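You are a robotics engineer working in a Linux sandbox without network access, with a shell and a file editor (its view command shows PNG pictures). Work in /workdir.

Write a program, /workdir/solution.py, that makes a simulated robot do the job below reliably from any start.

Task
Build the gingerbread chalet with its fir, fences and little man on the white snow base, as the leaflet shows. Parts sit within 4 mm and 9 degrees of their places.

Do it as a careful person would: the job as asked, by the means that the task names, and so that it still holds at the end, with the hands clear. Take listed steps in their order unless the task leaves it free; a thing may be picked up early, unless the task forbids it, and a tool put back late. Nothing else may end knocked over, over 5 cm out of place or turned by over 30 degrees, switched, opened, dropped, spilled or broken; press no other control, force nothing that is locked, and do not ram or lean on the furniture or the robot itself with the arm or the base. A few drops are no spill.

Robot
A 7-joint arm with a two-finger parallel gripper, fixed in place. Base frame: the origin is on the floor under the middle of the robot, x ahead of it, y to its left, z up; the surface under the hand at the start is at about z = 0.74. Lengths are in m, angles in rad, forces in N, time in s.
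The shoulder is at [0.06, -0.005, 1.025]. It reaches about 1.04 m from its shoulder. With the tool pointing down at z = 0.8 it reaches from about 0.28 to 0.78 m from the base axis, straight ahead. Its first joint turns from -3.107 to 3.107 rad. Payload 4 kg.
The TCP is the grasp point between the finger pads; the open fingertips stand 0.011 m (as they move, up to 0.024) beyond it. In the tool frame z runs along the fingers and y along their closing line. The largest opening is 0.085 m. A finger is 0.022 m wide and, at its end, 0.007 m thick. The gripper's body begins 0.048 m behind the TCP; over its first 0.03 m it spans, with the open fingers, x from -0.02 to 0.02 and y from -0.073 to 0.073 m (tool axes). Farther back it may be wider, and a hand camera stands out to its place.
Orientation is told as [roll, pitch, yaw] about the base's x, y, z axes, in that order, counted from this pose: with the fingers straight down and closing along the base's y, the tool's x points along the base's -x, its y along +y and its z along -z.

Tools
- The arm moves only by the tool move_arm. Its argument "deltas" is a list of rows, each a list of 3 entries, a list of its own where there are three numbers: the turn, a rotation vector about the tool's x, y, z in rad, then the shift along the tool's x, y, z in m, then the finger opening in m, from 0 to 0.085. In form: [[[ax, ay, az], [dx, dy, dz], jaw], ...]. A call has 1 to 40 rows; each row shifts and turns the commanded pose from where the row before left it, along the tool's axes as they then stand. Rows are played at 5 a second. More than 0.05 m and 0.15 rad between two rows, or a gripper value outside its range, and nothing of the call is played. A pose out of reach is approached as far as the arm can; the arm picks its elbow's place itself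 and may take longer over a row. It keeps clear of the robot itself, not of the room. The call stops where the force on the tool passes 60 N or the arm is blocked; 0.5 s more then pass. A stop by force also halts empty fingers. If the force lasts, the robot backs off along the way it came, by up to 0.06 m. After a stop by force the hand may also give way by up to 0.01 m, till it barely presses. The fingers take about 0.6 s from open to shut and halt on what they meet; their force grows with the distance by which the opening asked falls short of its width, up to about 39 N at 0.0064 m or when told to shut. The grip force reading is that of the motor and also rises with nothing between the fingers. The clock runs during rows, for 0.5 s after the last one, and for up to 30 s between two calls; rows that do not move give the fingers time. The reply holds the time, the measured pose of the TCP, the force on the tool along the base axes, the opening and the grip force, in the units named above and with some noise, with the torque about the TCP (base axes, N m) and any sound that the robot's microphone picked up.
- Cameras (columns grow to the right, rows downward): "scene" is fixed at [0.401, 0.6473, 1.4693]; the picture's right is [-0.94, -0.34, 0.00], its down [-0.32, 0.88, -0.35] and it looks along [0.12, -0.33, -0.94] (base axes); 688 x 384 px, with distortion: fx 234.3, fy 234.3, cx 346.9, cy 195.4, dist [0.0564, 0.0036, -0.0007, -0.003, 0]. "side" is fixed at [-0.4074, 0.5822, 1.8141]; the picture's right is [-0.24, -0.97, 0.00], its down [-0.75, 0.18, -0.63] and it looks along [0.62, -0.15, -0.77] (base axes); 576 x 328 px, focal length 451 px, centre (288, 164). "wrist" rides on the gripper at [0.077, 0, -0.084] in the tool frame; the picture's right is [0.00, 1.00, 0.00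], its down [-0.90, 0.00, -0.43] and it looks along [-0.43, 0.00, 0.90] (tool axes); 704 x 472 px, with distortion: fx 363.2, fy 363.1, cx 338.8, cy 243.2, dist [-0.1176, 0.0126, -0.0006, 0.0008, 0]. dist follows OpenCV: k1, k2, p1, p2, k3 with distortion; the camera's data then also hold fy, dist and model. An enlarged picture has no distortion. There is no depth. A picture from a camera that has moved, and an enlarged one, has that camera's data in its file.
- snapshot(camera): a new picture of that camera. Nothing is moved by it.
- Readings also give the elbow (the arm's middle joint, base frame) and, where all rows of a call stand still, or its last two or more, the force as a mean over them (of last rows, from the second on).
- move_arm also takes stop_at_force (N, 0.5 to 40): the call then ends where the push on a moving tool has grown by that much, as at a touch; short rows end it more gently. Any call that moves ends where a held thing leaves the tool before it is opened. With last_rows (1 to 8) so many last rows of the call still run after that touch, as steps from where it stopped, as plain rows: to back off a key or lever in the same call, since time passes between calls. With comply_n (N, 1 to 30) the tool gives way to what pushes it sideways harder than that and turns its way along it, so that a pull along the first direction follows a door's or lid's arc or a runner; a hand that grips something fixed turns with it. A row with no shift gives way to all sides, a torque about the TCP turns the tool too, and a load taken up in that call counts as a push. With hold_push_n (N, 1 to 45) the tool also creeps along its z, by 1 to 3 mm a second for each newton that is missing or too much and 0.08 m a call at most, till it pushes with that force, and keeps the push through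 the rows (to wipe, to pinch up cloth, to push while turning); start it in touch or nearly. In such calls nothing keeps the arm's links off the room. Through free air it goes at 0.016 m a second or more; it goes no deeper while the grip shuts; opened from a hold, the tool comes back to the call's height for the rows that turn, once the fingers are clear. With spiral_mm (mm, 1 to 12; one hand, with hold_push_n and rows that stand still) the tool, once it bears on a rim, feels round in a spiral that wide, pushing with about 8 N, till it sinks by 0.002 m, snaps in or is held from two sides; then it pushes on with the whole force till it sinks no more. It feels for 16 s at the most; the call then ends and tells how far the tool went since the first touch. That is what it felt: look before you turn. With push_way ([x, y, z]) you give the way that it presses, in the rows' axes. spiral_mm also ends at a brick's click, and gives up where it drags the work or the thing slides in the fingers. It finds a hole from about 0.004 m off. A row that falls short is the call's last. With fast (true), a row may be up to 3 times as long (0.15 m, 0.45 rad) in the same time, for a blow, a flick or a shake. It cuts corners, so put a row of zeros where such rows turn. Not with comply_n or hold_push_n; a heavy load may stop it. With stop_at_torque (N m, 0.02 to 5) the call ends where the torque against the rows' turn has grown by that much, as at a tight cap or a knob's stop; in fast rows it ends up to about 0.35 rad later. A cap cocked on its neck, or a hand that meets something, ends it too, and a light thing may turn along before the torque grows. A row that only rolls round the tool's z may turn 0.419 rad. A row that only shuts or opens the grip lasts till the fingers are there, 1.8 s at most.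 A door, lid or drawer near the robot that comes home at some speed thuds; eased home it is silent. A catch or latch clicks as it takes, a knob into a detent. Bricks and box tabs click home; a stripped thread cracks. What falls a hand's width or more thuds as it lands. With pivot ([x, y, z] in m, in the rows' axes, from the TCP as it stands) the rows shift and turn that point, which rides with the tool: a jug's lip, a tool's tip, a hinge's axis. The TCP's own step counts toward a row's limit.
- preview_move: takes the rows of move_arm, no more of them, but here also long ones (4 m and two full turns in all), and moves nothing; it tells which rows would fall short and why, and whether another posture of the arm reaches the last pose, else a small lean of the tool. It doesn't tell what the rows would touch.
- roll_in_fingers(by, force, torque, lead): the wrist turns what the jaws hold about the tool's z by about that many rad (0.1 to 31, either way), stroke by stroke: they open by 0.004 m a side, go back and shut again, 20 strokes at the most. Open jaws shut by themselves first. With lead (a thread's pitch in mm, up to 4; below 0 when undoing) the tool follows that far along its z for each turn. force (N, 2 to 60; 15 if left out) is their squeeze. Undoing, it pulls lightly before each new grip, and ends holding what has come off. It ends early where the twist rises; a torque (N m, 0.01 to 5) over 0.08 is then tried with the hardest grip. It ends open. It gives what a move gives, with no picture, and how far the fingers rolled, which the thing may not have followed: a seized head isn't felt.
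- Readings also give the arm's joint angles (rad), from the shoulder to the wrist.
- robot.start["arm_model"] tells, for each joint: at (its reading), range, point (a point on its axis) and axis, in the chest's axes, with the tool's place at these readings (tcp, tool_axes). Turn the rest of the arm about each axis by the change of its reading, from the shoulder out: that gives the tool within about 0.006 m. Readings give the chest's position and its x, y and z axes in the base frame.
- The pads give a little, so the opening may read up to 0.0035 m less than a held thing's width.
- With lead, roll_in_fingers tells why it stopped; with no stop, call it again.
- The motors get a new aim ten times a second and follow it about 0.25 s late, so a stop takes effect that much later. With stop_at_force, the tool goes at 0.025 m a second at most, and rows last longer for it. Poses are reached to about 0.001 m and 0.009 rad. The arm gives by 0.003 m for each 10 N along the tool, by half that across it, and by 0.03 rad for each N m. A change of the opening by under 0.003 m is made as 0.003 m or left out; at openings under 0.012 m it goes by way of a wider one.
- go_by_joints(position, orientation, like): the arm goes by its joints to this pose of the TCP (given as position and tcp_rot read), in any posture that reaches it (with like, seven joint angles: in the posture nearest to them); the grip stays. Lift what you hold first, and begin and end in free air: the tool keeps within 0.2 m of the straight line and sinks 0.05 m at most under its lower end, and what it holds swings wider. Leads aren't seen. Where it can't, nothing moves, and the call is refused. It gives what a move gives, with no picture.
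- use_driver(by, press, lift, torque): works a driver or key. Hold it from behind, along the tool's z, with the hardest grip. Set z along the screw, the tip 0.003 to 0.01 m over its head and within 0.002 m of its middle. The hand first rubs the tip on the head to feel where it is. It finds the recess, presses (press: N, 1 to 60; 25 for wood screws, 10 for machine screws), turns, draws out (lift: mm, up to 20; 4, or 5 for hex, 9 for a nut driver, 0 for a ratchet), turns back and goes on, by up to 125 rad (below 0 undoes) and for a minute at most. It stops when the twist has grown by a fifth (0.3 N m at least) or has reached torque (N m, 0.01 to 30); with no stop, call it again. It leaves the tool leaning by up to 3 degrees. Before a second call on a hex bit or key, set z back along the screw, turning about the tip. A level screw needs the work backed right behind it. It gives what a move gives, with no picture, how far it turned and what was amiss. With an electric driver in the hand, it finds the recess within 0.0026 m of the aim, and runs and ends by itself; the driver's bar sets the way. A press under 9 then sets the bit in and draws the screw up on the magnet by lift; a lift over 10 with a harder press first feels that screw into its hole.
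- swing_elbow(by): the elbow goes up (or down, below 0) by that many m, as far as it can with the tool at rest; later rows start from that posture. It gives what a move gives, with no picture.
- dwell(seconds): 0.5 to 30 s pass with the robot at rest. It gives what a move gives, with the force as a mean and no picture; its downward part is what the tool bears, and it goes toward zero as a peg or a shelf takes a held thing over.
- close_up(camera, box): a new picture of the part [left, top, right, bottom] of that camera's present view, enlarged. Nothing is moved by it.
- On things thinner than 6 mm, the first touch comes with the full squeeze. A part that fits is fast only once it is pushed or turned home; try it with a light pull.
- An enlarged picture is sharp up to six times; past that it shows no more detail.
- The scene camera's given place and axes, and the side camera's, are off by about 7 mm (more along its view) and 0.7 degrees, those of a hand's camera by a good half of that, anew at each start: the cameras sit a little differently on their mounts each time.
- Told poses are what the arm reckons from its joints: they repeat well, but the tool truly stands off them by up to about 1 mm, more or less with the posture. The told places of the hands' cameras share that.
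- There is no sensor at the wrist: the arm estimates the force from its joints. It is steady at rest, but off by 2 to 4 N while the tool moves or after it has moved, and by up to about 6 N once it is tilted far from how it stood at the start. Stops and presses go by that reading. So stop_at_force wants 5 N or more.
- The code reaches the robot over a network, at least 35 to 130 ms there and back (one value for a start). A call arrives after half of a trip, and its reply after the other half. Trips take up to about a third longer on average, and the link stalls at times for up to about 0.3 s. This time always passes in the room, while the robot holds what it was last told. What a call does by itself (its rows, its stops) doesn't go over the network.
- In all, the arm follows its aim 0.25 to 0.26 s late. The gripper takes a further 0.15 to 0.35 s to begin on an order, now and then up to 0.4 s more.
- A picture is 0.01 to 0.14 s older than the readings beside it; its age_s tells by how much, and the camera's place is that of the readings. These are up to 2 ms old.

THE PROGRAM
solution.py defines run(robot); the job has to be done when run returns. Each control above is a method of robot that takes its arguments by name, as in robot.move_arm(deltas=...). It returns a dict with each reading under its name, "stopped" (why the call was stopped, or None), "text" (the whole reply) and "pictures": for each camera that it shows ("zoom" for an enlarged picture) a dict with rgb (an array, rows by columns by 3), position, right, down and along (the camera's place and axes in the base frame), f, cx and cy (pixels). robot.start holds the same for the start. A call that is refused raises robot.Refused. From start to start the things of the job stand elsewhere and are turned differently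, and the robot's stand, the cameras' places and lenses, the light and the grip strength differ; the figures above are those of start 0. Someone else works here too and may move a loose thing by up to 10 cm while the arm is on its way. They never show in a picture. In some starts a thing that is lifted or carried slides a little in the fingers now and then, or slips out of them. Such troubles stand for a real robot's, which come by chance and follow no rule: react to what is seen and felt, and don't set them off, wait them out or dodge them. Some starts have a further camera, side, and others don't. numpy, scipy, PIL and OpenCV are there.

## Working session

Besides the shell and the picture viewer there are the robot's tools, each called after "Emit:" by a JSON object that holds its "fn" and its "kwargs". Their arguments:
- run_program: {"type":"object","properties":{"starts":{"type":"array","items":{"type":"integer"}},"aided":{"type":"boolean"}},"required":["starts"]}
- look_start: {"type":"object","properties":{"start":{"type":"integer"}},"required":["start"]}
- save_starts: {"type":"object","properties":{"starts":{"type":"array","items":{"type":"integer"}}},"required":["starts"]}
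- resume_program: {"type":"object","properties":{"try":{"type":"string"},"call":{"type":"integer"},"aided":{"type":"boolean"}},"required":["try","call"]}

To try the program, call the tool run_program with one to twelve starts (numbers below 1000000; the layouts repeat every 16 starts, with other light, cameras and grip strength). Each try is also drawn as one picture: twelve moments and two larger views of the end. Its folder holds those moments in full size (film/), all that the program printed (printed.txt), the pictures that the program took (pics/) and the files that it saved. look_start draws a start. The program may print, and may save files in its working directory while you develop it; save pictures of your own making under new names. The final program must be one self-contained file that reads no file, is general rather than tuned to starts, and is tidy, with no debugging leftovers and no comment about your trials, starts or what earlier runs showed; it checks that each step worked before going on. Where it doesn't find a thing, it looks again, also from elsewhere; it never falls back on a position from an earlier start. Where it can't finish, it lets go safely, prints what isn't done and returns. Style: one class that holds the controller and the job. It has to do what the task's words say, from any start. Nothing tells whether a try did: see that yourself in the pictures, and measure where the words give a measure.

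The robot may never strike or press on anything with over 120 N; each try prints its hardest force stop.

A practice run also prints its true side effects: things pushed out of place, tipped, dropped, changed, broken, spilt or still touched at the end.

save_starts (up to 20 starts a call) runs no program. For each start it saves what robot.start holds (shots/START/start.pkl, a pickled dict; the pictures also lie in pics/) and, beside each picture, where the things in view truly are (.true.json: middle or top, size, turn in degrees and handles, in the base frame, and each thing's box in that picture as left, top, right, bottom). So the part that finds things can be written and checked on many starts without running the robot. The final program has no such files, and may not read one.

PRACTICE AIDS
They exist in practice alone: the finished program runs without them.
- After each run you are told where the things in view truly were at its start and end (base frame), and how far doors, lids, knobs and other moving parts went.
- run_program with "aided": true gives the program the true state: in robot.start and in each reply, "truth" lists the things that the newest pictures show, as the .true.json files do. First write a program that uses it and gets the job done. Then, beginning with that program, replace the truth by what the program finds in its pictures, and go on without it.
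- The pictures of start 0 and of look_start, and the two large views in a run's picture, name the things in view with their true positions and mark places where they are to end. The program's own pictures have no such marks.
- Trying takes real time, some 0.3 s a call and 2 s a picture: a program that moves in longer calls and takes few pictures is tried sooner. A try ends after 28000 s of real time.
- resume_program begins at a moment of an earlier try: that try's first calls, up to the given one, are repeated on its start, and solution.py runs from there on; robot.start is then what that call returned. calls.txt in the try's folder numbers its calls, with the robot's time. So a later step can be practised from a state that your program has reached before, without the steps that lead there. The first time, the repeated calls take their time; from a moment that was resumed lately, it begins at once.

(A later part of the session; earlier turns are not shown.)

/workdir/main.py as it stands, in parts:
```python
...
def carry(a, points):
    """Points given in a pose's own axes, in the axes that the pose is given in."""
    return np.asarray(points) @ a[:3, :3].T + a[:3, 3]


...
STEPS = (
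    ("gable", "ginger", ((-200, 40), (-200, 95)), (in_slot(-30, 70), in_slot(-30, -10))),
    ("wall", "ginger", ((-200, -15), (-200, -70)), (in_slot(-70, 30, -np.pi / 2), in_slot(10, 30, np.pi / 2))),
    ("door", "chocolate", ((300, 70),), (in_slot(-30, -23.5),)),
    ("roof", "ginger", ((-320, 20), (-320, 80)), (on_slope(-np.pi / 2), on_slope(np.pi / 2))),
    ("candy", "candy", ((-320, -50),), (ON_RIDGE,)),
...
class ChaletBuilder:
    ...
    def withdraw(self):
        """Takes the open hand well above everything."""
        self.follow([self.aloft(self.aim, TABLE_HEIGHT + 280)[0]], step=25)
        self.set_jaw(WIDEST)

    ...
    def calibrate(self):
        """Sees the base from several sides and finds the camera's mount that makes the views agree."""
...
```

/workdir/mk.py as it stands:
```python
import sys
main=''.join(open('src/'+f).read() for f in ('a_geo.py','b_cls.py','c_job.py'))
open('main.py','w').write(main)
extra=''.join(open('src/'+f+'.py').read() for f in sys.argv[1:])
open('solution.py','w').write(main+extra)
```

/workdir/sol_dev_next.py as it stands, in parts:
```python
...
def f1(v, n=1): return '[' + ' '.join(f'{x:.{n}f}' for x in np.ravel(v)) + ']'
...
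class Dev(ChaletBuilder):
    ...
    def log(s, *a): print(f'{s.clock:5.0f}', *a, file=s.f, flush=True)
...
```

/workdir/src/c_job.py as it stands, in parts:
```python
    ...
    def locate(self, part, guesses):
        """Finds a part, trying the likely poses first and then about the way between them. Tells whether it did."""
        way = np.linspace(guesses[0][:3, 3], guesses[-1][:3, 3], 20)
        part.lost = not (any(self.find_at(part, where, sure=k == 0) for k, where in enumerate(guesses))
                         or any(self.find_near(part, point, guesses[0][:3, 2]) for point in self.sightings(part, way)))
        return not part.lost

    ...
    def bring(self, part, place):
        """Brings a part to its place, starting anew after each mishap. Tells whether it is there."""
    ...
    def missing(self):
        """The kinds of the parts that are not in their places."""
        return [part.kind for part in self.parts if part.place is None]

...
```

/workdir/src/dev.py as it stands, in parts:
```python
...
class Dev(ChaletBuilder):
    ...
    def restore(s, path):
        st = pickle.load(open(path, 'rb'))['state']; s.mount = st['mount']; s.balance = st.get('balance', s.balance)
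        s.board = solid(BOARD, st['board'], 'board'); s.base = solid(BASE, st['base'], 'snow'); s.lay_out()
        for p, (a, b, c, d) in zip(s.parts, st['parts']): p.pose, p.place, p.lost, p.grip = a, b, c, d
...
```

```bash
cd /workdir && sed -n 1,270p src/c_job.py
```

```text
    def outline_of(self, body, grow=8.0):
        """Points that frame a body in a picture."""
        corners = carry(body.pose, body.shape.corners)
        return np.vstack([corners + grow * np.array(way) for way in product((-1, 1), repeat=3)])

    def outlooks(self, part):
        """Up to three tool poses from which the camera sees a part, each adding the most to those before it."""
        middle, found, chosen = carry(part.pose, part.shape.middle), [], []
        for heading, lean in [(heading, 0.7) for heading in np.linspace(-2.4, 2.4, 9)] + [(-2.7, 0.35), (2.7, 0.35)]:
            tool = self.vantage(middle, 190, heading, lean)
            if tool is not None:
                view = Record(**{**vars(self.wrist), "pose": tool @ self.mount, "hand": hand(tool, WIDEST, False)})
                seen = self.outline(part, view)
                slope = np.c_[seen.outward, np.cross(seen.points - middle, seen.outward) / 30]
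                found.append((tool, slope.T * seen.trust ** 2 @ slope / 3))
        known, last = np.eye(6), self.tool
        while found and len(chosen) < 3:
            best = np.argmax([np.linalg.slogdet(known + gain)[1] - 0.3 * np.linalg.norm(difference(last, tool)[3:])
                              for tool, gain in found])
            last, gain = found.pop(best)
            known = known + gain
            chosen.append(last)
        return chosen

    def find_at(self, part, where, sure=False):
        """Looks whether a part is at or near a pose, from one side and in doubt from more.

        Less of its outline has to show where it is sure to have been put there.
        """
        part.pose, views = where, []
        bodies = [body for body in self.scene() if body is not part and body.shape is not SLOT_FLOOR]
        for tool in self.outlooks(part):
            if not self.travel(tool, WIDEST):
                continue
            views.append(self.look(self.outline_of(solid(part.shape, where), 15)))
            tried = []
            for shift, turn in ((1.5, 0.025), (6, 0.15))[:len(views)]:
                part.pose, spread = where, np.r_[[shift] * 3, turn, turn, turn * (part.kind != "candy")]
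                support = self.fit(part, views, spread, 3.5 * shift, part.shape.middle)
                sunk = -min(clearance([part], [body], 0.1) for body in bodies)
                doubt = 0.02 * shift + max(0.0, 0.55 - self.filled(part, views)) + 0.1 * max(0.0, sunk - 2.5)
                tried.append((support - doubt, part.pose))
            support, part.pose = max(tried, key=lambda each: each[0])
            near = self.apart(part, where) < 0.5
            if support > 0.7 - (0.14 if sure and near else 0.08) * len(views) and (near or len(views) > 1):
                return True
            if support < 0.1 * len(views):
                break
        part.pose = where
        return False

    @staticmethod
    def apart(part, where):
        """How far a part is from a pose, as a share of what is allowed."""
        middle = pose(part.shape.middle)
        miss = difference(where @ middle, part.pose @ middle)
        if part.kind == "candy":
            miss[3:] = np.cross(where[:3, 2], part.pose[:3, 2])
        return max(np.linalg.norm(miss[:3]) / 4, np.linalg.norm(miss[3:]) / np.radians(9))

    def locate(self, part, guesses):
        """Finds a part, trying the likely poses first and then about the way between them. Tells whether it did."""
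        way = np.linspace(guesses[0][:3, 3], guesses[-1][:3, 3], 20)
        part.lost = not (any(self.find_at(part, where, sure=k == 0) for k, where in enumerate(guesses))
                         or any(self.find_near(part, point, guesses[0][:3, 2]) for point in self.sightings(part, way)))
        return not part.lost

    def sightings(self, part, way):
        """Looks all over the board, then again from other sides, and gives points at which a lost part may be."""
        part.lost, given = True, []
        for heading, lean in ((0, 0.45), (1.5, 0.3), (-1.5, 0.3)):
            views = [self.look_at(carry(self.board.pose, (x, -20, 0)), 360, heading, lean) for x in (-250, 0, 250)]
            limit = len(given) + 4
            for point in self.blotches(part, [view for view in views if view], way):
                if len(given) < limit and all(np.linalg.norm(point - other) > 35 for other in given):
                    given.append(point)
                    yield point

    def best_pose(self, part, views, point):
        """The support and the pose, turned in any way, that suit the views best for a part about a point."""
        middle, rolling, tried, poses = part.shape.middle, part.kind != "candy", [], []
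        stances = [np.eye(4), UPRIGHT] + [pose(turn=(lean, 0, 0)) @ pose(turn=UP * tilt)
                                          for lean in (0.8, 1.5) for tilt in (0, 1.5, -1.5)]
        seeds = [pose(point + self.random.normal(size=3) * 12, UP * heading) @ stance @ pose(-middle)
                 for heading in np.radians(np.arange(0, 360, 30)) for stance in (stances if rolling else [UPRIGHT])]
        for where in self.likely_poses(part, views, seeds, (14, 14, 10, 0.2, 0.2, 0.25 * rolling)):
            corners = carry(where, part.shape.corners)
            if all(abs(corners - carry(other, part.shape.corners)).max() > 6 for other in poses):
                poses.append(where)
        for where, facing in product(poses[:14], (np.eye(4), ABOUT_FACE)[:1 + (part.kind == "roof")]):
            part.pose = where @ facing
            support = self.fit(part, views, (3, 3, 3, 0.1, 0.1, 0.08 * rolling), 10, middle)
            tried.append((support * self.filled(part, views) ** 0.5 + 0.04 * part.pose[2, 2], part.pose))
        return max(tried, key=lambda each: each[0])

    def find_near(self, part, point, facing):
        """Looks whether a part lies or stands about a point. Of two faces that look alike, it keeps this one ahead."""
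        around = point + 90 * np.array(list(product((-1, 1), (-1, 1), (0, 0.5))))
        views = [self.look_at(point, 240, heading, 0.4, around) for heading in (-1.8, 0, 1.8)]
        views = [view for view in views if view]
        support, where = self.best_pose(part, views, point) if views else (0.0, None)
        if support < 0.3 or not self.find_at(part, where, sure=support > 0.5):
            return False
        if part.kind != "roof" and part.pose[:3, 2] @ facing < 0:
            part.pose = part.pose @ ABOUT_FACE
        height = self.over_ground(part, part.pose)
        part.pose = shifted(part.pose, -UP * height * (abs(height) < 3))
        return True

    # ------------------------------------------------------------------------------ planning

    @staticmethod
    def lies_flat(part):
        return part.kind != "candy" and abs(part.pose[2, 2]) > 0.8

    def grips(self, part):
        """The ways to hold a part, each with a cost, the tool's pose in the part's axes and the width held.

        Only an exact grip will do to put the part in its place.
        """
        kind, half, holds = part.kind, part.shape.high[2], []
        tilts = np.radians(np.arange(-60, 61, 10))
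        x_axis, y_axis, z_axis = np.eye(3)
        if kind == "candy":
            holds = [(abs(tilt) + 0.5 * k + abs(z) / 20, x_axis, (0, 0, z), tilt, depth - pad_corner(tilt),
                      2 * CANDY_RADIUS) for tilt in tilts for k, depth in enumerate((4.2, 3.0)) for z in (0, -20, 20)]
        for cost, spot, depths in FACE_GRIPS.get(kind, ()):
            holds += [(cost + 0.1 * k + abs(tilt), z_axis, (*spot, 0), tilt, depth, 2 * half)
                      for tilt in tilts for k, depth in enumerate(depths)]
        for cost, spot, width, depths in EDGE_GRIPS.get(kind, ()):
            holds += [(cost + 0.1 * k + abs(tilt), x_axis, (0, *spot), tilt, depth, width)
                      for tilt in tilts for k, depth in enumerate(depths)]
        if kind == "roof":
            holds += [(0.5 + 0.2 * k + 0.3 * abs(tilt), y_axis, (-3 * np.sin(tilt), 39, pad_corner(tilt) - depth),
                       tilt, 0, ROOF_WIDTH) for tilt in tilts for k, depth in enumerate((8, 3.3, 2.2))]
        exact = len(holds)
        if self.lies_flat(part) and kind == "roof":
            holds += [(1 + abs(x) / 20 + abs(tilt), y_axis, (x, 39, pad_corner(tilt) - 2.2), tilt, 0, ROOF_WIDTH)
                      for tilt in tilts[::2] for x in (-30, -15, 15, 30)]
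        elif self.lies_flat(part):
            spot, width = FLAT_GRIPS[kind]
            holds += [(1 + 0.5 * k, x_axis, (0, spot - 11 * np.cos(tilt) * (tilt > 0), pad_corner(tilt) + over - half),
                       np.pi / 2 - tilt, 0, width) for tilt in tilts[tilts >= 0] for k, over in enumerate((1.9, 3.5))]
        for (k, (cost, closing, spot, tilt, depth, width)), side in product(enumerate(holds), (-1, 1)):
            way = pose(turn=closing * tilt)[:3, :3] @ -(z_axis if closing is y_axis else y_axis)
            tool = frame(np.cross(side * closing, way), side * closing, way, spot + (depth - fingertip(width)) * way)
            askew = tool[2 if closing is y_axis else 1, 0] * (-0.3 if closing is y_axis else 1.5)
            yield Record(cost=cost + max(0.0, askew), tool=tool, width=width, exact=k < exact)
            if self.lies_flat(part) and part.pose[2, 2] < 0 and (closing is y_axis or k >= exact):
                yield Record(cost=cost, tool=ABOUT_FACE @ tool, width=width, exact=False)

    def goals(self, part, place):
        """The spots at which a part is in this place on the base."""
        stance = inverse(UPRIGHT) if part.kind == "roof" else np.eye(4)
        return [spot_at(self.base.pose @ each @ inverse(stance), stance, GATES[part.kind], place=each,
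                        drop=3.5 * (part.kind == "candy"))
                for each in ([place, place @ ABOUT_FACE] if part.kind in TWO_FACED else [place])]

    def stands(self, part):
        """The spots at which a part can be set down in an empty stand."""
        lean, room = (0.26, 2.2) if part.kind == "roof" else (0.3, 1.2)
        gates = [gate(RAIL_HEIGHT, (0, 0, part.shape.high[2]), lean=lean, room=room)] * (part.kind != "candy")
        owners = [other for other in self.parts if other is part or other.place is not None
                  and (part.kind, other.kind) in (("roof", "roof"), ("roof", "wall"))]
        return [spot_at(owner.stand @ facing, stance, gates, 0.4 * (owner.kind != part.kind))
                for owner, facing, stance in product(owners, (np.eye(4), ABOUT_FACE), self.stances(part))]

    @staticmethod
    def stances(part):
        """The ways in which a part can stand: on its foot, and a roof also on its ends."""
        return [np.eye(4)] + [pose((side * 39, 58, 0), (0, 0, side * np.pi / 2))
                              for side in (-1, 1) if part.kind == "roof"]

    def clearings(self, part):
        """The free spots on the board and the base at which a part that lies flat can be stood up or laid turned."""
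        facing = np.eye(4) if part.pose[2, 2] > 0 else ABOUT_FACE
        flat = inverse(UPRIGHT) @ pose(part.shape.high[2] * UP) @ facing @ pose(-part.shape.middle)
        places = [self.board.pose @ pose((x, -112, 0)) for x in (-320, -200, 240)]
        places.append(self.base.pose @ pose((70, -12, 0)))
        spots = [spot_at(where @ pose(turn=UP * heading) @ UPRIGHT, stance, risk=1.0) for where, heading, stance
                 in product(places, np.radians(np.arange(0, 360, 45)), [flat] + self.stances(part)[-1:])]
        return [spot for spot in spots if clearance([solid(part.shape, shifted(spot.seat @ spot.stance, 5 * UP))],
                                                    self.obstacles(part)) > 4]

    def origin(self, part, place):
        """The spot at which a part is now."""
        spot = min(self.stands(part) + self.goals(part, place),
                   key=lambda spot: self.apart(part, spot.seat @ spot.stance))
        if self.apart(part, spot.seat @ spot.stance) > 5:
            spot = spot_at(pose(part.pose[:3, 3]) @ UPRIGHT)
        return spot_at(spot.seat, inverse(spot.seat) @ part.pose, spot.gates)

    @staticmethod
    def entry(spot):
        """The distance from a spot within which a part must keep to its way."""
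        return max([0.0] + [each.height for each in spot.gates])

    def effort(self, part, spot, grip, things):
        """How awkward a grip is on a part at a spot (a cost), or None where it is out of reach or has no room."""
        way, entry = spot.seat[:3, 1], self.entry(spot)
        where = shifted(spot.seat @ spot.stance, way * spot.drop)
        lifted = [shifted(where @ grip.tool, way * by) for by in (entry / 2, entry + HOVER)]
        backed = [where @ grip.tool @ pose((0, 0, -by)) for by in (0, 20, BACK_OFF)]
        postures, steepness = [], -backed[0][2, 2]
        if steepness < 0.4 or spot.place is not None and not grip.exact:
            return None
        for end in (backed[0], lifted[-1], backed[-1]):
            postures.append(self.posture(end))
            if postures[-1] is None:
                return None
        opened = min(WIDEST, grip.width + (TAKING_ROOM if spot.place is None else LEAVING_ROOM))
        room, itself = 4.5, [solid(part.shape, where)]
        for poses, gap, bodies in ((backed, opened, things + itself), ([backed[0]] + lifted, grip.width, things)):
            for end in poses:
                room = clearance(hand(end, gap), bodies, room)
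                if room < 1.5:
                    return None
        strain = max(max(0.0, 0.5 - q[3]) + max(0.0, q[5] - 1.8) + max(0.0, abs(q[6]) - 2.6) for q in postures)
        eye = (lifted[-1] @ self.mount)[:3, 3]
        sight = carry(where, part.shape.points[::20]) + way * (entry + 2) - eye
        hidden = (first_hits(things, eye, unit(sight))[1] < np.linalg.norm(sight, axis=1) - 3).mean()
        return (0.1 * (4.5 - room) + 0.3 * strain + 0.005 * abs(postures[0][6]) + 2 * hidden
                + 2 * max(0.0, 0.65 - steepness) + spot.risk)

    def plan(self, part, place):
        """The first leg of the easiest way to bring a part to its place, if need be by way of other spots."""
        things, grips = self.obstacles(part), sorted(self.grips(part), key=lambda grip: grip.cost)
        spots = [self.origin(part, place)] + self.goals(part, place)
        onward = dict.fromkeys(range(1, len(spots)), 0.0)
        spots += self.stands(part) + (self.clearings(part) if self.lies_flat(part) else [])
        stops = range(len(onward) + 1, len(spots))
        effort = lru_cache(None)(lambda spot, k: self.effort(part, spots[spot], grips[k], things))

        def leg(known, other):
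            best = (np.inf, 0)
            for k, grip in enumerate(grips):
                if grip.cost < best[0] and effort(known, k) is not None and effort(other, k) is not None:
                    best = min(best, (grip.cost + effort(known, k) + effort(other, k), k))
            return best

        for _ in range(3):
            cost, k, spot = min((first + rest, k, spot) for spot, rest in onward.items() for first, k in [leg(0, spot)])
            if cost < np.inf:
                return Record(cost=cost, grip=grips[k].tool, width=grips[k].width, origin=spots[0], goal=spots[spot])
            onward = {stop: min(2 + rest + leg(spot, stop)[0] for spot, rest in onward.items()) for stop in stops}
            onward = {stop: rest for stop, rest in onward.items() if rest < np.inf}
            if not onward:
                break
        return None

    def best_order(self, parts, places):
        """The order of a step's places in which its parts are the easiest to put in."""
        def cost(order):
            poses, total = [part.pose for part in parts], 0.0
            for part, place in zip(parts, order):
                plan = self.plan(part, place)
                total += plan.cost if plan else 100.0
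                part.pose, part.place = self.base.pose @ place, place
            for part, where in zip(parts, poses):
                part.pose, part.place = where, None
            return total

        return min((places, places[::-1]), key=cost) if len(places) > 1 else places

    # ------------------------------------------------------------------------------ handling

    def grasp(self, part, width):
        """Shuts the fingers on a part, again and again, till they hold it lightly. Tells whether they do.
```

```bash
cd /workdir && sed -n 270,545p src/c_job.py; cat src/dev.py
```

```text
        The force that one closing gives scatters. A firm grip is the last resort for gingerbread, which it dents;
        it would break the other parts.
        """
        soft, take, felt = part.colour == "ginger", self.aim, width
        across = soft and width > 60
        for attempt in range(0 if across and part.kind == "gable" else 45):
            squeeze = 0.75 if part.colour == "green" else 1.6 if across else 0.8
            squeeze += soft * max(0, attempt - 12) * (0.02 if across else 0.005)
            enough = max(1.7, (2.7 if across or width < 12 else 2.1) - 0.1 * max(0, attempt - 28))
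            self.set_jaw(felt - squeeze)
            if self.squeeze > 9 and soft:
                break
            if enough - 0.5 < self.squeeze < 9 and enough < self.grip_force() < 9:
                return abs(self.gap - width) < 3
            if self.squeeze < 0.7 and self.gap < self.jaw + 0.3:  # the fingers met nothing: it is narrower here
                felt -= 0.3
            if felt < width - 3:
                return False
            self.follow([take], width + 5)
        if not soft:
            return False
        self.set_jaw(min(self.jaw - 3, felt - (4.6 if across else 2)))
        return self.grip_force() > 2 and abs(self.gap - width) < 6

    def grip_force(self):
        """The grip force as a mean of some readings."""
        readings = []
        for _ in range(3):
            self.set_jaw(self.jaw)
            readings.append(self.squeeze)
        return np.mean(readings)

    def holds(self):
        """Whether the fingers still press on the part that they took."""
        return self.held is not None and (self.squeeze > 1.5 and not self.stopped or self.grip_force() > 0.7)

    def pick(self, part, plan, sure):
        """Takes a part with the planned grip and lifts it clear. Tells whether the hand holds it."""
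        back = pose((0, 0, -BACK_OFF))
        if not self.travel(part.pose @ plan.grip @ back, plan.width + TAKING_ROOM):
            return False
        spread = (2, 0.3, 2, 0.02, 0.02, 0) if part.kind != "candy" else (2, 0.5, 3, 0, 0.02, 0)
        spread = abs(plan.origin.stance[:3, :3].T) @ np.reshape(spread, (2, 3)).T
        views = [self.look(self.outline_of(part))]
        support = self.fit(part, views, spread.T.ravel() * (0.4 if sure else 1), 7)
        if (support < 0.5 or self.filled(part, views) < 0.5) and not sure:
            return False
        take = part.pose @ plan.grip
        if not (self.follow([take @ back]) and self.follow([take], step=10, stop_at_force=10)
                and self.settle(take, 0.8) and self.grasp(part, plan.width)):
            self.let_go(plan.width)
            return False
        miss = difference(take, self.tool) * (1, 0, 1, 0, 1, 0)
        self.held, part.grip, part.place = part, plan.grip @ pose(miss[:3], miss[3:]), None
        pressed = (part.shape.points - part.shape.middle) @ plan.grip[:3, 1] * (part.shape.faces[0] @ plan.grip[:3, 1])
        part.trim = -0.023 * pressed * (plan.width == ROOF_WIDTH)  # a roof gives across its width
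        part.support, part.play, part.as_taken = 0.8, FIRST_PLAY, (part.grip, part.trim, FIRST_PLAY)
        self.pull_out(part, plan.origin)
        return self.holds()

    def pull_out(self, part, spot):
        """Takes the held part clear of a spot, the way that it goes in."""
        height = carry(inverse(spot.seat), (self.aim @ inverse(part.grip) @ inverse(spot.stance))[:3, 3])[1]
        self.follow([shifted(self.aim, spot.seat[:3, 1] * max(0.0, self.entry(spot) + HOVER - height))], step=6)

    def let_go(self, width):
        """Opens the fingers and draws them back."""
        self.set_jaw(width + LEAVING_ROOM)
        self.held = None
        self.follow([self.aim @ pose((0, 0, -BACK_OFF))], step=12)

    def watch(self, part, points=None):
        """Looks how the held part sits in the fingers. Gives the view and how the part has moved, in its own axes.

        It is sought where it was last seen, where it was taken unless it has met a gate since, and farther off if
        neither suits the view.
        """
        before, outline = part.grip, self.outline_of(solid(part.shape, self.tool @ inverse(part.grip)), 5)
        view = self.look(outline if points is None else np.vstack([outline, points]))
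        closing, pads = np.round(abs(before[:3, 1])), carry(before, (0, 0, fingertip(self.gap) - 6))
        last, tried = (before, part.trim, part.play), []
        for guess, scale, doubt in ((last, 1, 0.0), (part.as_taken, 1, 0.15), (last, 3.3, 0.21)):
            if guess is None or scale > 1 and max(each[1] for each in tried) > part.support - 0.15:
                continue
            grip, part.trim, (across, down, turn) = guess
            part.pose = self.tool @ inverse(grip)
            loose = np.r_[(across + (down - across) * abs(part.pose[2, :3])) * (1 - closing), turn * closing]
            self.fit(part, [view], np.r_[0.4 * closing, 0.006 * (1 - closing)], 2.5, pads)
            support = self.fit(part, [view], scale * loose, 2 + 3.6 * scale, pads)
            tried.append((support - doubt, support, part.pose, part.trim.copy()))
        _, part.support, part.pose, part.trim = max(tried, key=lambda each: each[0])
        part.grip, part.play = inverse(part.pose) @ self.tool, PLAY
        edges = self.edges(part, view, 1.2)
        if edges:  # the next view is compared with this one, so that flaws of the outline don't pass for a slide
            offsets, merit = self.nearest_edges(edges, 0.0, 0.5)
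            part.trim[edges.index] = np.clip(part.trim[edges.index] + offsets * (merit > 0.1), -1, 1)
        return view, before @ inverse(part.grip)

    def study(self, part, goal, reach):
        """Looks at the held part and at what it goes into in one picture, so that their errors cancel."""
        view, _ = self.watch(part, self.outline_of(solid(part.shape, goal.seat @ goal.stance), 25))
        if goal.place is not None:
            self.base_moved |= self.fit(self.base, [view], (1.5, 1.5, 0.3, 0.001, 0.001, 0.01), reach) < 0.45
            goal.seat = self.base.pose @ goal.place @ inverse(goal.stance)
            if part.kind == "upper_fir" and carry(inverse(goal.seat), part.pose[:3, 3])[1] > FIR_HEIGHT:
                goal.sway = carry(inverse(goal.seat), self.fir_top(view))[0]
            if abs(goal.sway) < SLIGHT_SWAY:
                goal.seat = goal.seat @ pose((goal.sway, 0, 0))

    def fir_top(self, view):
        """Where a view shows the top of the lower fir half, which can lean in its slot."""
        fir = next(part for part in self.parts if part.kind == "lower_fir")
        upright, tried = self.base.pose @ fir.place, []
        for lean, reach in ((0.03, 4), (0.08, 12)):
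            fir.pose = upright
            support = self.fit(fir, [view], (0.6, 0.2, 0.6, lean, 0.01, 0.01), reach)
            tried.append((support - 2 * lean, fir.pose))
        fir.pose = upright
        return carry(max(tried + [(0.3, upright)], key=lambda each: each[0])[1], (0, FIR_HEIGHT, 0))

    @staticmethod
    def holding(part, goal, where):
        """The tool's pose that has the held part at this pose in the axes of its seat."""
        return goal.seat @ where @ goal.stance @ part.grip

    def threading(self, part, goal, tight, aside):
        """The tool's poses that take the held part up to a gate and through it, leaning as far as there is room."""
        things, grip = self.obstacles(part), goal.stance @ part.grip
        upright = self.holding(part, goal, pose((0, tight.height - 2, 0)))
        room = min(2.5, clearance(hand(upright, self.gap), things) - 0.3)
        seen, shares = np.sign((grip @ self.mount)[0, 3]), (1.0, 0.7, 0.4, 0.0)
        for tip, share, face in product(np.outer(shares, (seen, -seen)).ravel(), shares, tight.faces):
            corner = tight.corner * (np.sign(tip), 1, face)
            towards = np.sign([tip * tight.tilt, 0, face * share * tight.lean]) * (1, 0, tight.room)

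            def dipped(depth, along, across, tilt, lean):
                at = corner + aside + (0, tight.height - depth, tight.beside) + towards * (along, 0, across)
                turn = pose(turn=(face * lean * share * tight.lean, 0, 0)) @ pose(turn=(0, 0, -tip * tilt * tight.tilt))
                return self.holding(part, goal, pose(at) @ turn @ pose(-corner))

            highest, lowest = dipped(*DIP[1]), dipped(2, 0, 0, 1, 1)
            if all(self.posture(end) is not None for end in (highest, lowest)):
                if clearance(hand(lowest, self.gap), things) > room:
                    break
        by_edges = abs(grip[0, 1]) > 0.5 and abs(tip) == 1
        stages = DIP + (FACE_FIRST if by_edges else END_FIRST) * bool(towards.any()) + [(tight.depth, 0.3, 0, 0, 0)]
        legs = []
        for before, after in zip(np.array(stages), np.array(stages[1:])):
            count = int(abs(after - before) @ (0.4, 0, 0, 20 * tight.tilt, 20 * tight.lean)) + 1
            legs.append([dipped(*stage) for stage in np.linspace(before, after, count + 1)[1:]])
        legs.append([self.holding(part, goal, pose((0, tight.height - tight.depth, tight.beside)))])
        return [dipped(*DIP[0])] + legs[0], [tool for leg in legs[1:] for tool in leg + leg[-1:]]

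    def went_in(self, part, goal, path, slack):
        """Follows a path into a spot. Tells whether the part went along, with no corner held back by the slack."""
        meant, part.as_taken = carry(path[-1] @ inverse(part.grip), part.shape.corners), None
        if not self.follow(path, step=3, stop_at_force=10) or not self.holds():
            return False
        turned = np.linalg.norm(difference(np.eye(4), self.watch(part)[1])[3:])
        lags = (carry(part.pose, part.shape.corners) - meant) @ goal.seat[:3, 1]
        return lags.max() < slack and lags.min() > -4 and turned < 0.09

    def release_height(self, part, goal):
        """How close to its seat the hand can take the held part, as it now sits in the fingers; None if not close."""
        things = self.obstacles(part)
        for height in goal.drop + np.array([0.5, 2.0, 3.5, 5.0]):
            if clearance(hand(self.holding(part, goal, pose((0, height, 0))), self.gap), things) > 0.8:
                return height
        return None

    def thread(self, part, goal, tight):
        """Takes the held part through a gate; where it doesn't go through, it tries anew a little aside."""
        for attempt in range(5):
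            if goal.place is not None and self.release_height(part, goal) is None:
                break
            aside = self.random.normal(size=3) * (1, 0, 1) * min(0.3 * attempt, 0.7)
            aside[0] += goal.sway * (abs(goal.sway) >= SLIGHT_SWAY and tight is goal.gates[0])
            approach, passage = self.threading(part, goal, tight, aside)
            if (self.follow(approach, step=8, stop_at_force=12) and self.settle(approach[-1], 0.5)
                    and self.went_in(part, goal, passage, 2.6)):
                return True
            self.follow([shifted(self.aim, (tight.depth + 2.5) * goal.seat[:3, 1])], step=3)
            if not self.holds():
                break
            self.study(part, goal, 2)
            if part.support < 0.3:
                break
        return False

    def put(self, part, goal):
        """Takes the held part to a spot and down into its seat. Tells whether it is there, still held."""
        entry, on_base = self.entry(goal), goal.place is not None
        if on_base and self.base_moved or not self.cross(self.holding(part, goal, pose((0, entry + HOVER, 0)))):
            return False
        for height, step in ((entry + HOVER, 25), (entry + goal.drop + 5, 8)):
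            if not self.holds():
                return False
            self.study(part, goal, 6)
            target = self.holding(part, goal, pose((0, height, 0)))
            if on_base and self.base_moved or not self.follow([target], step=step, stop_at_force=25):
                return False
        self.study(part, goal, 2)
        if all(self.thread(part, goal, tight) for tight in goal.gates):
            height = self.release_height(part, goal) or goal.drop + 5
            if self.went_in(part, goal, [self.holding(part, goal, pose((0, height, 0)))], 4.0) or not on_base:
                return self.holds()
        self.pull_out(part, goal)
        return False

    def set_down(self, part, spot):
        """Lowers a part that goes into no seat onto the spot that it came from, so that it is not dropped."""
        if self.travel(self.holding(part, spot, pose((0, self.entry(spot) + HOVER, 0)))):
            self.follow([self.holding(part, spot, pose((0, self.entry(spot), 0)))], step=3, stop_at_force=6)

    def seated(self, part, place):
        """The pose on the base in which a part is all the way down in this place, or None if it is not."""
        for goal in self.goals(part, place):
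            where, middle = goal.seat @ goal.stance, part.shape.middle
            if self.apart(part, where) < 1 and (carry(part.pose, middle) - carry(where, middle))[2] < 1.9:
                return goal.place
        return None

    def bring(self, part, place):
        """Brings a part to its place, starting anew after each mishap. Tells whether it is there."""
        for attempt in range(8):
            plan = self.plan(part, place)
            if plan is None:
                return False
            guesses = [part.pose]
            if self.pick(part, plan, sure=attempt > 0):
                guesses.append(plan.goal.seat @ plan.goal.stance)
            for goal in (plan.goal, plan.goal, plan.origin):
                if self.holds() and self.put(part, goal):
                    leans = (0, 0.35, -0.35) if goal.risk else (0,)
                    guesses = [goal.seat @ pose(turn=(lean, 0, 0)) @ goal.stance for lean in leans] + guesses[:1]
                    break
            else:
                if self.holds():
                    self.set_down(part, plan.origin)
            if self.held:
                self.let_go(plan.width)
            if self.base_moved and not self.find_base() or not self.locate(part, guesses):
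                return False
            part.place = self.seated(part, place)
            if part.place is not None:
                return True
        return False

    def missing(self):
        """The kinds of the parts that are not in their places."""
        return [part.kind for part in self.parts if part.place is None]

    def build(self):
        """Does the leaflet's steps in their order and tells what, if anything, is left undone."""
        if not self.survey():
            print("Nothing is built: the snow base on its board was not found.")
            return
        for kind, _, _, places in STEPS:
            if RESTS_ON.get(kind) in self.missing():
                continue
            parts = [part for part in self.parts if part.kind == kind]
            for part, place in 2 * list(zip(parts, self.best_order(parts, places))):  # one may be in the other's way
                if part.place is None and not part.lost:
                    self.bring(part, place)
        self.withdraw()
        print("Not in place: " + ", ".join(self.missing()) if self.missing() else "The chalet is built.")


def run(robot):
    ChaletBuilder(robot).build()


import pickle, time, traceback
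STOP_AFTER = None; START = 0
def f1(v, n=1): return '[' + ' '.join(f'{x:.{n}f}' for x in np.ravel(v)) + ']'
def d6(a, b):
    d = difference(a, b); return f1(d[:3], 2) + f1(d[3:] * 1000, 0)
def overlay(c, body, view):
    im = np.ascontiguousarray(view.rgb[:, :, ::-1]); e = c.edges(body, view, 1.2)
    if e:
        ok = (e.strength[:, abs(np.arange(-60, 61) * e.pitch[0, 0]) < max(.3, e.blur[0, 0])].max(1) > .25)
        for (u, v), g in zip(project(view, e.points), ok):
            cv2.circle(im, (int(u * 16), int(v * 16)), 24, (0, 255, 0) if g else (255, 0, 255), -1, cv2.LINE_AA, 4)
    return im
class Resumed:
    def __init__(s, robot):
        first = pickle.load(open(f'/workdir/shots/{START}/start.pkl', 'rb'))
        s.robot = robot; s.start = {**first, **robot.start, 'pictures': first['pictures']}
        s.wrist = robot.snapshot(camera='wrist'); s.start['pictures'] = {**first['pictures'], **s.wrist['pictures']}
    def __getattr__(s, n): return getattr(s.robot, n)
NAMES = dict(gable='gable', wall='wall', door='door', roof='roof', candy='candy', lower_fir='split top', upper_fir='split foot', fence='fence', man='man')
class Spy:
    def __init__(s, robot): s.robot = robot
    def close_up(s, **k): s.last = s.robot.close_up(**k); return s.last
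    def __getattr__(s, n): return getattr(s.robot, n)
class Dev(ChaletBuilder):
    def __init__(s, robot):
        s.f = open('log.txt', 'w'); s.nfit = s.nlook = 0; s.clock = 0; s.truth = {}; s.ncall = -1; s.t0 = time.time()
        if 'arm_model' not in robot.start or 'wrist' not in robot.start.get('pictures', {}):
            robot = Resumed(robot)
        s.told(robot.start) if robot.start.get('truth') and not setattr(s, 'held', None) else None
        super().__init__(Spy(robot))
    def log(s, *a): print(f'{s.clock:5.0f}', *a, file=s.f, flush=True)
    def read(s, r):
        super().read(r); s.force = np.array(r['ft_force']); s.clock = r['clock']; s.reply = r; s.see(r)
        t = r.get('text', '')
        if r.get('stopped') and 'as much as was asked' not in r['stopped'] or r.get('sound') or 'sound' in t.lower() or 'heard' in t.lower(): s.log('TEXT', r.get('stopped'), '|', r.get('sound'), [l for l in t.split('\n') if 'sound' in l.lower() or 'heard' in l.lower()])
    def see(s, r): s.ncall += 1
    def told(s, r):
        things = r.get('truth') or []
        if isinstance(things, dict): things = things.get('things', [])
        for t in things:
            at = 1000 * np.array(t.get('centre') or t.get('middle')); seen = s.truth.setdefault(t['name'], [])
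            if s.held and NAMES[s.held.kind] in t['name']:
                mid = carry(s.tool @ inverse(s.held.grip), s.held.shape.middle)
                if np.linalg.norm(at - mid) < 25:
                    s.log('   TRUE held off', f1((at - mid) @ (s.tool @ inverse(s.held.grip))[:3, :3]), 'in tool', f1(carry(inverse(s.tool), at)), t['yaw'], t['tilt']); continue
            if not any(np.linalg.norm(at - p) < 2.5 for p in seen):
                if s.nlook > 0: s.log('   TRUE new', t['name'], f1(at, 0), t.get('yaw'), t.get('tilt'))
                seen.append(at)
    def view_of(s, picture, where=None):
        v = ChaletBuilder.view_of(picture, where); v.rgb = np.asarray(picture['rgb']); return v
    def look(s, points=None):
        v = super().look(points); s.ncall += 1; s.nlook += 1; v.n = s.nlook; s.told(s.robot.last)
        cv2.imwrite(f'L{v.n:03d}.png', v.rgb[:, :, ::-1]); return v
    def follow(s, path, jaw=None, step=35.0, rest=0, **o):
        ok = super().follow(path, jaw, step, rest, **o)
        if not ok or VERBOSE:
            s.log(f' mv c{s.ncall}', ok, f1(s.tool[:3, 3]), 'err', (f1(s.tool[:3, 3] - path[-1][:3, 3]) + f1(1000 * difference(path[-1], s.tool)[3:], 0)) if path else '', 'F', f1(s.force), f'gap {s.gap:.1f}', s.reply.get('finger_force'), o)
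        return ok
    def state(s):
        return dict(board=s.board and s.board.pose, base=s.base and s.base.pose, parts=[(p.pose, p.place, p.lost, p.grip) for p in s.parts], rails=[r.pose for r in s.rails], mount=s.mount, **({'trim': s.held.trim.copy()} if s.held else {}), balance=s.balance, held=([k for k, p in enumerate(s.parts) if p is s.held] + [None])[0])
    def restore(s, path):
        st = pickle.load(open(path, 'rb'))['state']; s.mount = st['mount']; s.balance = st.get('balance', s.balance)
        s.board = solid(BOARD, st['board'], 'board'); s.base = solid(BASE, st['base'], 'snow'); s.lay_out()
        for p, (a, b, c, d) in zip(s.parts, st['parts']): p.pose, p.place, p.lost, p.grip = a, b, c, d
    def fit(s, body, views, spread, reach, pivot=(0, 0, 0)):
        name = 'base' if body is s.base else 'board' if body is s.board else body.kind
        who = name if name in ('base', 'board') else [k for k, p in enumerate(s.parts) if p is body][0]
        s.nfit += 1; before = body.pose
        pickle.dump(dict(state=s.state(), who=who, spread=spread, reach=reach, pivot=pivot, views=[dict(n=v.n, pose=v.pose, focal=v.focal, centre=v.centre, tool=v.tool, gap=s.gap) for v in views]), open(f'F{s.nfit:03d}.pk', 'wb'))
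        r = super().fit(body, views, spread, reach, pivot)
        n = sum(len(e.points) for e in (s.edges(body, v, 1.2) for v in views) if e)
        s.log(f'fit{s.nfit} L{[v.n for v in views]} {name}{"*" if body is s.held else ""} {r:.2f}/{n}', d6(before, body.pose))
        if views: cv2.imwrite(f'F{s.nfit:03d}.jpg', overlay(s, body, views[0]))
        return r
    def filled(s, body, views):
        r = super().filled(body, views); s.log(f'  filled {r:.2f}'); return r
    def calibrate(s):
        m = s.mount; super().calibrate(); s.log('mount', d6(m, s.mount), 'base', f1(s.base.pose[:3, 3]), 'balance', f1(s.balance, 2))
    def settle(s, target, within):
        n = s.ncall; r = super().settle(target, within); s.log(' settle', s.ncall - n, f1(s.tool[:3, 3] - target[:3, 3]), f1(1000 * difference(target, s.tool)[3:], 0), 'F', f1(s.force)); return r
    def grasp(s, part, width):
        s.gr = []; r = super().grasp(part, width); s.log(' grasp', r, *s.gr); return r
    def set_jaw(s, jaw):
        super().set_jaw(jaw); s.gr = getattr(s, 'gr', []) + [f'{s.gap:.1f}/{s.squeeze:.1f}'] * int(s.squeeze > .3)
    def thread(s, part, goal, tight):
        s.log(f' THREAD c{s.ncall}', tight.height); r = super().thread(part, goal, tight); s.log(' THREAD ->', r); return r
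    def watch(s, part, points=None):
        r = super().watch(part, points); s.log(f' watch', d6(np.eye(4), r[1]), 'F', f1(s.force), f'{s.gap:.1f}/{s.squeeze:.1f}'); return r
    def went_in(s, part, goal, path, slack):
        meant = carry(path[-1] @ inverse(part.grip), part.shape.corners)
        r = super().went_in(part, goal, path, slack)
        now = inverse(goal.seat) @ s.tool @ inverse(part.grip) @ inverse(goal.stance)
        lags = (carry(s.tool @ inverse(part.grip), part.shape.corners) - meant) @ goal.seat[:3, 1]
        s.log(' went_in', r, d6(np.eye(4), now), f'lag {lags.min():.1f} {lags.max():.1f}'); return r
    def study(s, part, goal, reach):
        super().study(part, goal, reach)
        if goal.sway: s.log(f' sway {goal.sway:.2f}')
    def find_at(s, part, where, sure=False):
        r = super().find_at(part, where, sure); s.log(f'FIND c{s.ncall}', part.kind, r, f'{s.apart(part, where):.2f}', d6(where, part.pose)); return r
    def pick(s, part, plan, sure):
        g = plan.grip; s.log(f'PICK c{s.ncall}', part.kind, f1(g[:3, 3], 0), f1(g[:3, 2], 2), f1(g[:3, 0], 2), f'cost {plan.cost:.2f}', plan.goal.place is not None, f'real {time.time() - s.t0:.0f}')
        r = super().pick(part, plan, sure); s.log('PICK ->', r); return r
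    def put(s, part, goal):
        s.log(f'PUT c{s.ncall}', part.kind, goal.place is not None); r = super().put(part, goal); s.log('PUT ->', r)
        if STOP_AFTER == part.kind: raise KeyboardInterrupt
        return r
    def bring(s, part, place):
        r = super().bring(part, place); s.log(f'BRING c{s.ncall}', part.kind, r); return r
VERBOSE = False
def run(robot):
    c = Dev(robot)
    try: c.build()
    except KeyboardInterrupt: pass
    except Exception: c.log(traceback.format_exc()); print(traceback.format_exc()[-600:])
    c.log('END', f'real {time.time() - c.t0:.0f}')
```

```bash
cd /workdir && sed -n 368,445p runs/055_start100/calls.txt | cut -c1-110 | awk 'NR%3==1'; wc -l runs/055_start100/calls.txt; cat t44.py; cat src/exp9.py; cat src/exp7.py; cat src/drop.py
```

```text
368 539.2 s move_arm
371 541.4 s move_arm
374 553.8 s move_arm
377 559.9 s move_arm
380 562.2 s move_arm
383 564.4 s move_arm
386 567.6 s move_arm
389 579.6 s move_arm
392 583.3 s move_arm
395 588.7 s move_arm
398 590.3 s close_up
401 596.1 s go_by_joints
404 597.6 s move_arm
407 601.7 s move_arm
410 605.1 s move_arm
413 606.6 s close_up
416 612.6 s go_by_joints
419 615.6 s move_arm
422 621.1 s move_arm
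425 625.9 s move_arm
428 628.7 s close_up
431 643.3 s go_by_joints
434 678.8 s move_arm
437 690.2 s move_arm
440 693.8 s move_arm
443 697.0 s move_arm
650 runs/055_start100/calls.txt
# a roof lying flat where it fell in start 100: is there a plan?
from off import *
import time
def scene():
    c,b,_,_=load('048_start84',148); c.held=None
    return c,b
if __name__=='__main__':
    c,b=scene(); place=[p for p in STEPS[3][3] if not any(q.place is not None and np.allclose(q.place,p) for q in c.parts)][0]
    for yaw in (47,227):
        b.pose=pose((260,370,c.board.pose[2,3]+4),(0,0,np.radians(yaw)))@pose(-b.shape.middle)
        print('on board',f1(carry(inverse(c.board.pose),carry(b.pose,b.shape.middle))),'clear of base',clearance([b],[c.base]),'rails',clearance([b],c.rails))
        t=time.time(); p=c.plan(b,place); print(yaw,p and (p.cost,f1(p.grip[:3,3]),f1(p.grip[:3,2],2),p.goal.place is not None,p.goal.risk),f'{time.time()-t:.0f}s')
    for x in range(-50,51,10):
        row=[]
        for tilt in (-0.7,-0.35,0,0.35,0.7):
            way=pose(turn=(0,tilt,0))[:3,:3]@-np.eye(3)[2]; y=np.eye(3)[1]
            tool=b.pose@frame(np.cross(y,way),y,way,np.array((x,39,pad_corner(tilt)-2.2))-fingertip(78)*way)
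            row.append(min(clearance(hand(tool,g,False),[o for o in c.obstacles(b) if o is not c.board],9) for g in (78,85)))
        print(x,f1(row))

START = 1
def run(robot):
    c = Dev(robot)
    print('joints', f1(c.joints, 2), 'tool', f1(c.tool[:3, 3]), 'limits', f1(c.arm.limits, 2))
    first = c.posture(c.tool); print('posture', None if first is None else f1(first, 2))
    angles = Rotation.from_matrix(c.tool[:3, :3] @ TOOL_DOWN).as_euler("xyz")
    for like in (first, c.joints):
        try:
            r = robot.go_by_joints(position=(c.tool[:3, 3] / 1000).tolist(), orientation=angles.tolist(), like=like.tolist())
            print('ok', f1(r['joint angles'], 2), r.get('stopped'))
        except robot.Refused as e:
            print('refused', e)

START = 47
CUR = [(1.4, 0.7, -1, 1, 1), (1.6, 0.5, -1, 0, 1), (1.6, 0.25, 0.5, 0, 1), (3.0, 0.15, 0.35, 0, 0)]
A = [(1.6, 0, 0.5, 0, 1), (3.0, 0, 0.35, 0, 0)]
B = [(1.6, -1, 0.5, 1, 1), (3.0, -1, 0.35, 1, 0), (3.0, 0.3, 0.2, 1, 0), (3.5, 0.4, 0, 0, 0)]
def run(robot):
    c = Dev(robot); path = '/workdir/runs/034_start47/F090.pk'; c.restore(path); st = pickle.load(open(path, 'rb'))['state']
    part = c.held = c.parts[st['held']]; part.trim = st['trim']; part.play, part.support = PLAY, 0.8
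    c.jaw, c.adrift = 27.2, False
    goal = c.goals(part, STEPS[2][3][0])[0]; g0 = part.grip.copy()
    def trial(mid, tl, x, z, tip=-1):
        tight = gate(12, (14, 0, 4), tl, 0.3); corner = tight.corner * (tip, 1, 1); aside = np.array([x, 0, z])
        towards = 1.2 * np.sign([tip * tl, 0, 1])
        def dipped(depth, along, across, tilt, lean):
            at = corner + aside + (0, 12 - depth, 0) + towards * (along, 0, across)
            turn = pose(turn=(lean * tight.lean, 0, 0)) @ pose(turn=(0, 0, -tip * tilt * tight.tilt))
            return c.holding(part, goal, pose(at) @ turn @ pose(-corner))
        stages = np.array([(-3, 0, 0, 0, 0), (-3, -1, -1, 1, 1), (1.4, -1, -1, 1, 1)] + mid + [(5, 0, 0, 0, 0)]); legs = []
        for before, after in zip(stages, stages[1:]):
            count = int(abs(after - before) @ (0.4, 0, 0, 20 * tight.tilt, 20 * tight.lean)) + 1
            legs.append([dipped(*stage) for stage in np.linspace(before, after, count + 1)[1:]])
        approach, passage = [dipped(*stages[0])] + legs[0], [tool for leg in legs[1:] for tool in leg + leg[-1:]]
        c.follow(approach, step=8, stop_at_force=12); c.settle(approach[-1], 0.3)
        c.follow(passage, step=3, stop_at_force=10); stop = bool(c.stopped)
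        c.follow([], rest=2); view, moved = c.watch(part)
        now = inverse(goal.seat) @ c.tool @ inverse(part.grip)
        print(x, z, 'STOP' * stop, 'part', d6(np.eye(4), now), 'moved', d6(np.eye(4), moved), 'F', f1(c.force @ goal.seat[:3, :3]), f'{c.squeeze:.1f}')
        c.follow([c.holding(part, goal, pose((0, 15, 0)))], step=3); c.watch(part)
    for x, z in ((0.4, 0.4), (-0.2, 0.4), (1.0, 0.4), (0.4, -0.6), (0.4, 1.4), (-0.7, 0.4), (1.5, 0.4), (-0.2, -0.6), (-1.2, 0.4), (0.4, -1.3), (0.4, 2.1)):
        trial(B, 0.16, x, z)


DROP = dict(gable=1, wall=1, door=1, roof=2, candy=1, lower_fir=1, upper_fir=1, fence=2, man=1)
class Drop(Dev):
    armed = False
    def put(s, part, goal):
        if DROP.get(part.kind, 0) > 0 and not getattr(part, 'dropped', False):
            DROP[part.kind] -= 1; part.dropped = True; s.armed = True
        return super().put(part, goal)
    def follow(s, path, jaw=None, step=35.0, rest=0, **o):
        if s.armed and len(path) > 1:
            s.armed = False; rng = np.random.default_rng(int(s.clock * 10)); n = int(rng.integers(0, len(path) * 2 // 3 + 1))
            if n: super().follow(path[:n], jaw, step)
            keep = s.jaw; s.log('DROP at', f1(s.tool[:3, 3], 0)); s.set_jaw(keep + 12); s.set_jaw(keep); path = path[n:]
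        return super().follow(path, jaw, step, rest, **o)
    def likeness(s, body, view):
        r = super().likeness(body, view)
        who = 'base' if body is s.base else [k for k, p in enumerate(s.parts) if p is body][0]; s.nfit += 1
        pickle.dump(dict(state=s.state(), who=who, views=[dict(n=v.n, pose=v.pose, focal=v.focal, centre=v.centre, tool=v.tool, gap=s.gap) for v in [view]]), open(f'F{s.nfit:03d}.pk', 'wb'))
        s.log(f'chart{s.nfit} L{view.n}'); return r
    def find_near(s, part, point, facing):
        s.log(f'NEAR c{s.ncall}', part.kind, f1(point, 0)); r = super().find_near(part, point, facing)
        s.log('NEAR ->', r, f1(carry(part.pose, part.shape.middle)), 'y', f1(part.pose[:3, 1], 2), 'z', f1(part.pose[:3, 2], 2)); return r
    def plan(s, part, place):
        t = time.time(); r = super().plan(part, place)
        if s.lies_flat(part) or r is None: s.log('PLAN', part.kind, r and f'{r.cost:.1f} to {f1(carry(inverse(s.board.pose), r.goal.seat[:3, 3]), 0)} up {(r.goal.seat @ r.goal.stance)[2, 1]:.1f}', f'{time.time() - t:.0f}s')
        return r
Dev = Drop
```

```bash
cd /workdir && cat > src/exp11.py <<'EOF'


START = 100
def run(robot):
    c = Dev(robot); mount = c.mount
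    c.restore('/workdir/runs/048_start84/F148.pk'); c.mount = mount
    part = [p for p in c.parts if p.kind == 'roof' and p.place is None][0]
    place = [p for p in STEPS[3][3] if not any(q.place is not None and np.allclose(q.place, p) for q in c.parts)][0]
    part.lost = True
    c.withdraw(); c.calibrate()
    for p in c.parts:
        if p.place is not None: p.pose = c.base.pose @ p.place
    try:
        c.log('located', c.locate(part, [part.stand, c.base.pose @ place]), f1(carry(part.pose, part.shape.middle)))
        c.log('brought', c.bring(part, place))
    except Exception: c.log(traceback.format_exc())
    print(c.missing())
EOF
python3 mk.py dev exp11; ls shots/100; sed -n 385,400p runs/055_start100/calls.txt
```

```text
pics
start.pkl
385 566.1 s move_arm
386 567.6 s move_arm
387 568.5 s move_arm
388 571.1 s go_by_joints
389 579.6 s move_arm
390 580.6 s move_arm
391 581.5 s go_by_joints
392 583.3 s move_arm
393 583.4 s close_up
394 584.6 s move_arm
395 588.7 s move_arm
396 589.5 s go_by_joints
397 590.2 s move_arm
398 590.3 s close_up
399 591.1 s move_arm
400 595.3 s move_arm
```

Emit:
{"fn": "resume_program", "kwargs": {"try": "055_start100", "call": 401}}

```text
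start 100: the program ran to its end; ended at 715 s after 76 calls; force stops 0; side effects: none; picture: runs/058_start100/film.png
truly, at the start (base frame, m): snow base middle [0.444, 0.34, 0.765], turned 37.0 degrees; gingerbread gable middle [0.299, 0.527, 0.805], turned -45.0 degrees; gingerbread wall middle [0.221, 0.449, 0.781], turned -45.0 degrees; gingerbread roof middle [0.199, 0.597, 0.791], turned -45.0 degrees; white chocolate fence middle [0.599, 0.12, 0.772], turned -45.0 degrees; gingerbread gable middle [0.337, 0.567, 0.805], turned -45.0 degrees; gingerbread wall middle [0.26, 0.488, 0.781], turned -45.0 degrees; gingerbread roof middle [0.241, 0.64, 0.791], turned -45.0 degrees; white chocolate fence middle [0.637, 0.159, 0.772], turned -45.0 degrees; candy stick middle [0.15, 0.548, 0.766], turned -126.0 degrees; chocolate door middle [0.676, 0.198, 0.779], turned -45.0 degrees; fir half with a split top middle [0.573, 0.257, 0.79], turned -45.0 degrees; fir half with a split foot middle [0.611, 0.296, 0.799], turned -45.0 degrees; gingerbread man middle [0.513, 0.197, 0.787], turned -45.0 degrees; chalet board middle [0.413, 0.359, 0.752], turned -45.0 degrees
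truly, at the end (base frame, m): snow base middle [0.444, 0.34, 0.765], turned 37.0 degrees; gingerbread gable middle [0.378, 0.379, 0.82], turned -143.0 degrees; gingerbread wall middle [0.434, 0.371, 0.795], turned -53.0 degrees; gingerbread roof middle [0.428, 0.366, 0.847], turned 127.0 degrees; white chocolate fence middle [0.599, 0.12, 0.772], turned -45.0 degrees; gingerbread gable middle [0.427, 0.314, 0.82], turned -143.0 degrees; gingerbread wall middle [0.371, 0.322, 0.795], turned -53.0 degrees; gingerbread roof middle [0.303, 0.245, 0.763], turned -37.0 degrees; white chocolate fence middle [0.637, 0.159, 0.772], turned -45.0 degrees; candy stick middle [0.15, 0.548, 0.766], turned -179.0 degrees; fir half with a split top middle [0.573, 0.257, 0.79], turned -45.0 degrees; fir half with a split foot middle [0.611, 0.296, 0.799], turned -45.0 degrees; gingerbread man middle [0.513, 0.197, 0.787], turned -45.0 degrees; chalet board middle [0.413, 0.359, 0.752], turned -45.0 degrees
['roof', 'candy', 'lower_fir', 'upper_fir', 'fence', 'fence', 'man']
```

```bash
cd /workdir && grep -v "^ *[0-9]* fit\|filled" runs/058_start100/log.txt | cut -c1-190 | head -60; ls runs/058_start100 | grep -v "^F\|^L"
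```

```text
  643 mount [-3.16 -0.94 6.61][-7 -10 1] base [444.2 340.8 778.9] balance [0.85 0.90 0.95]
  652 FIND c38 roof False 0.00 [0.00 0.00 0.00][0 0 0]
  658 FIND c43 roof False 0.00 [0.00 0.00 0.00][0 0 0]
  715 FIND c75 roof True 0.32 [-0.47 0.77 -0.76][-4 0 0]
  715 located True [303.6 244.8 763.0]
  715 BRING c75 roof False
  715 brought False
calls.txt
film
film.png
log.txt
pics
printed.txt
solution.py
```

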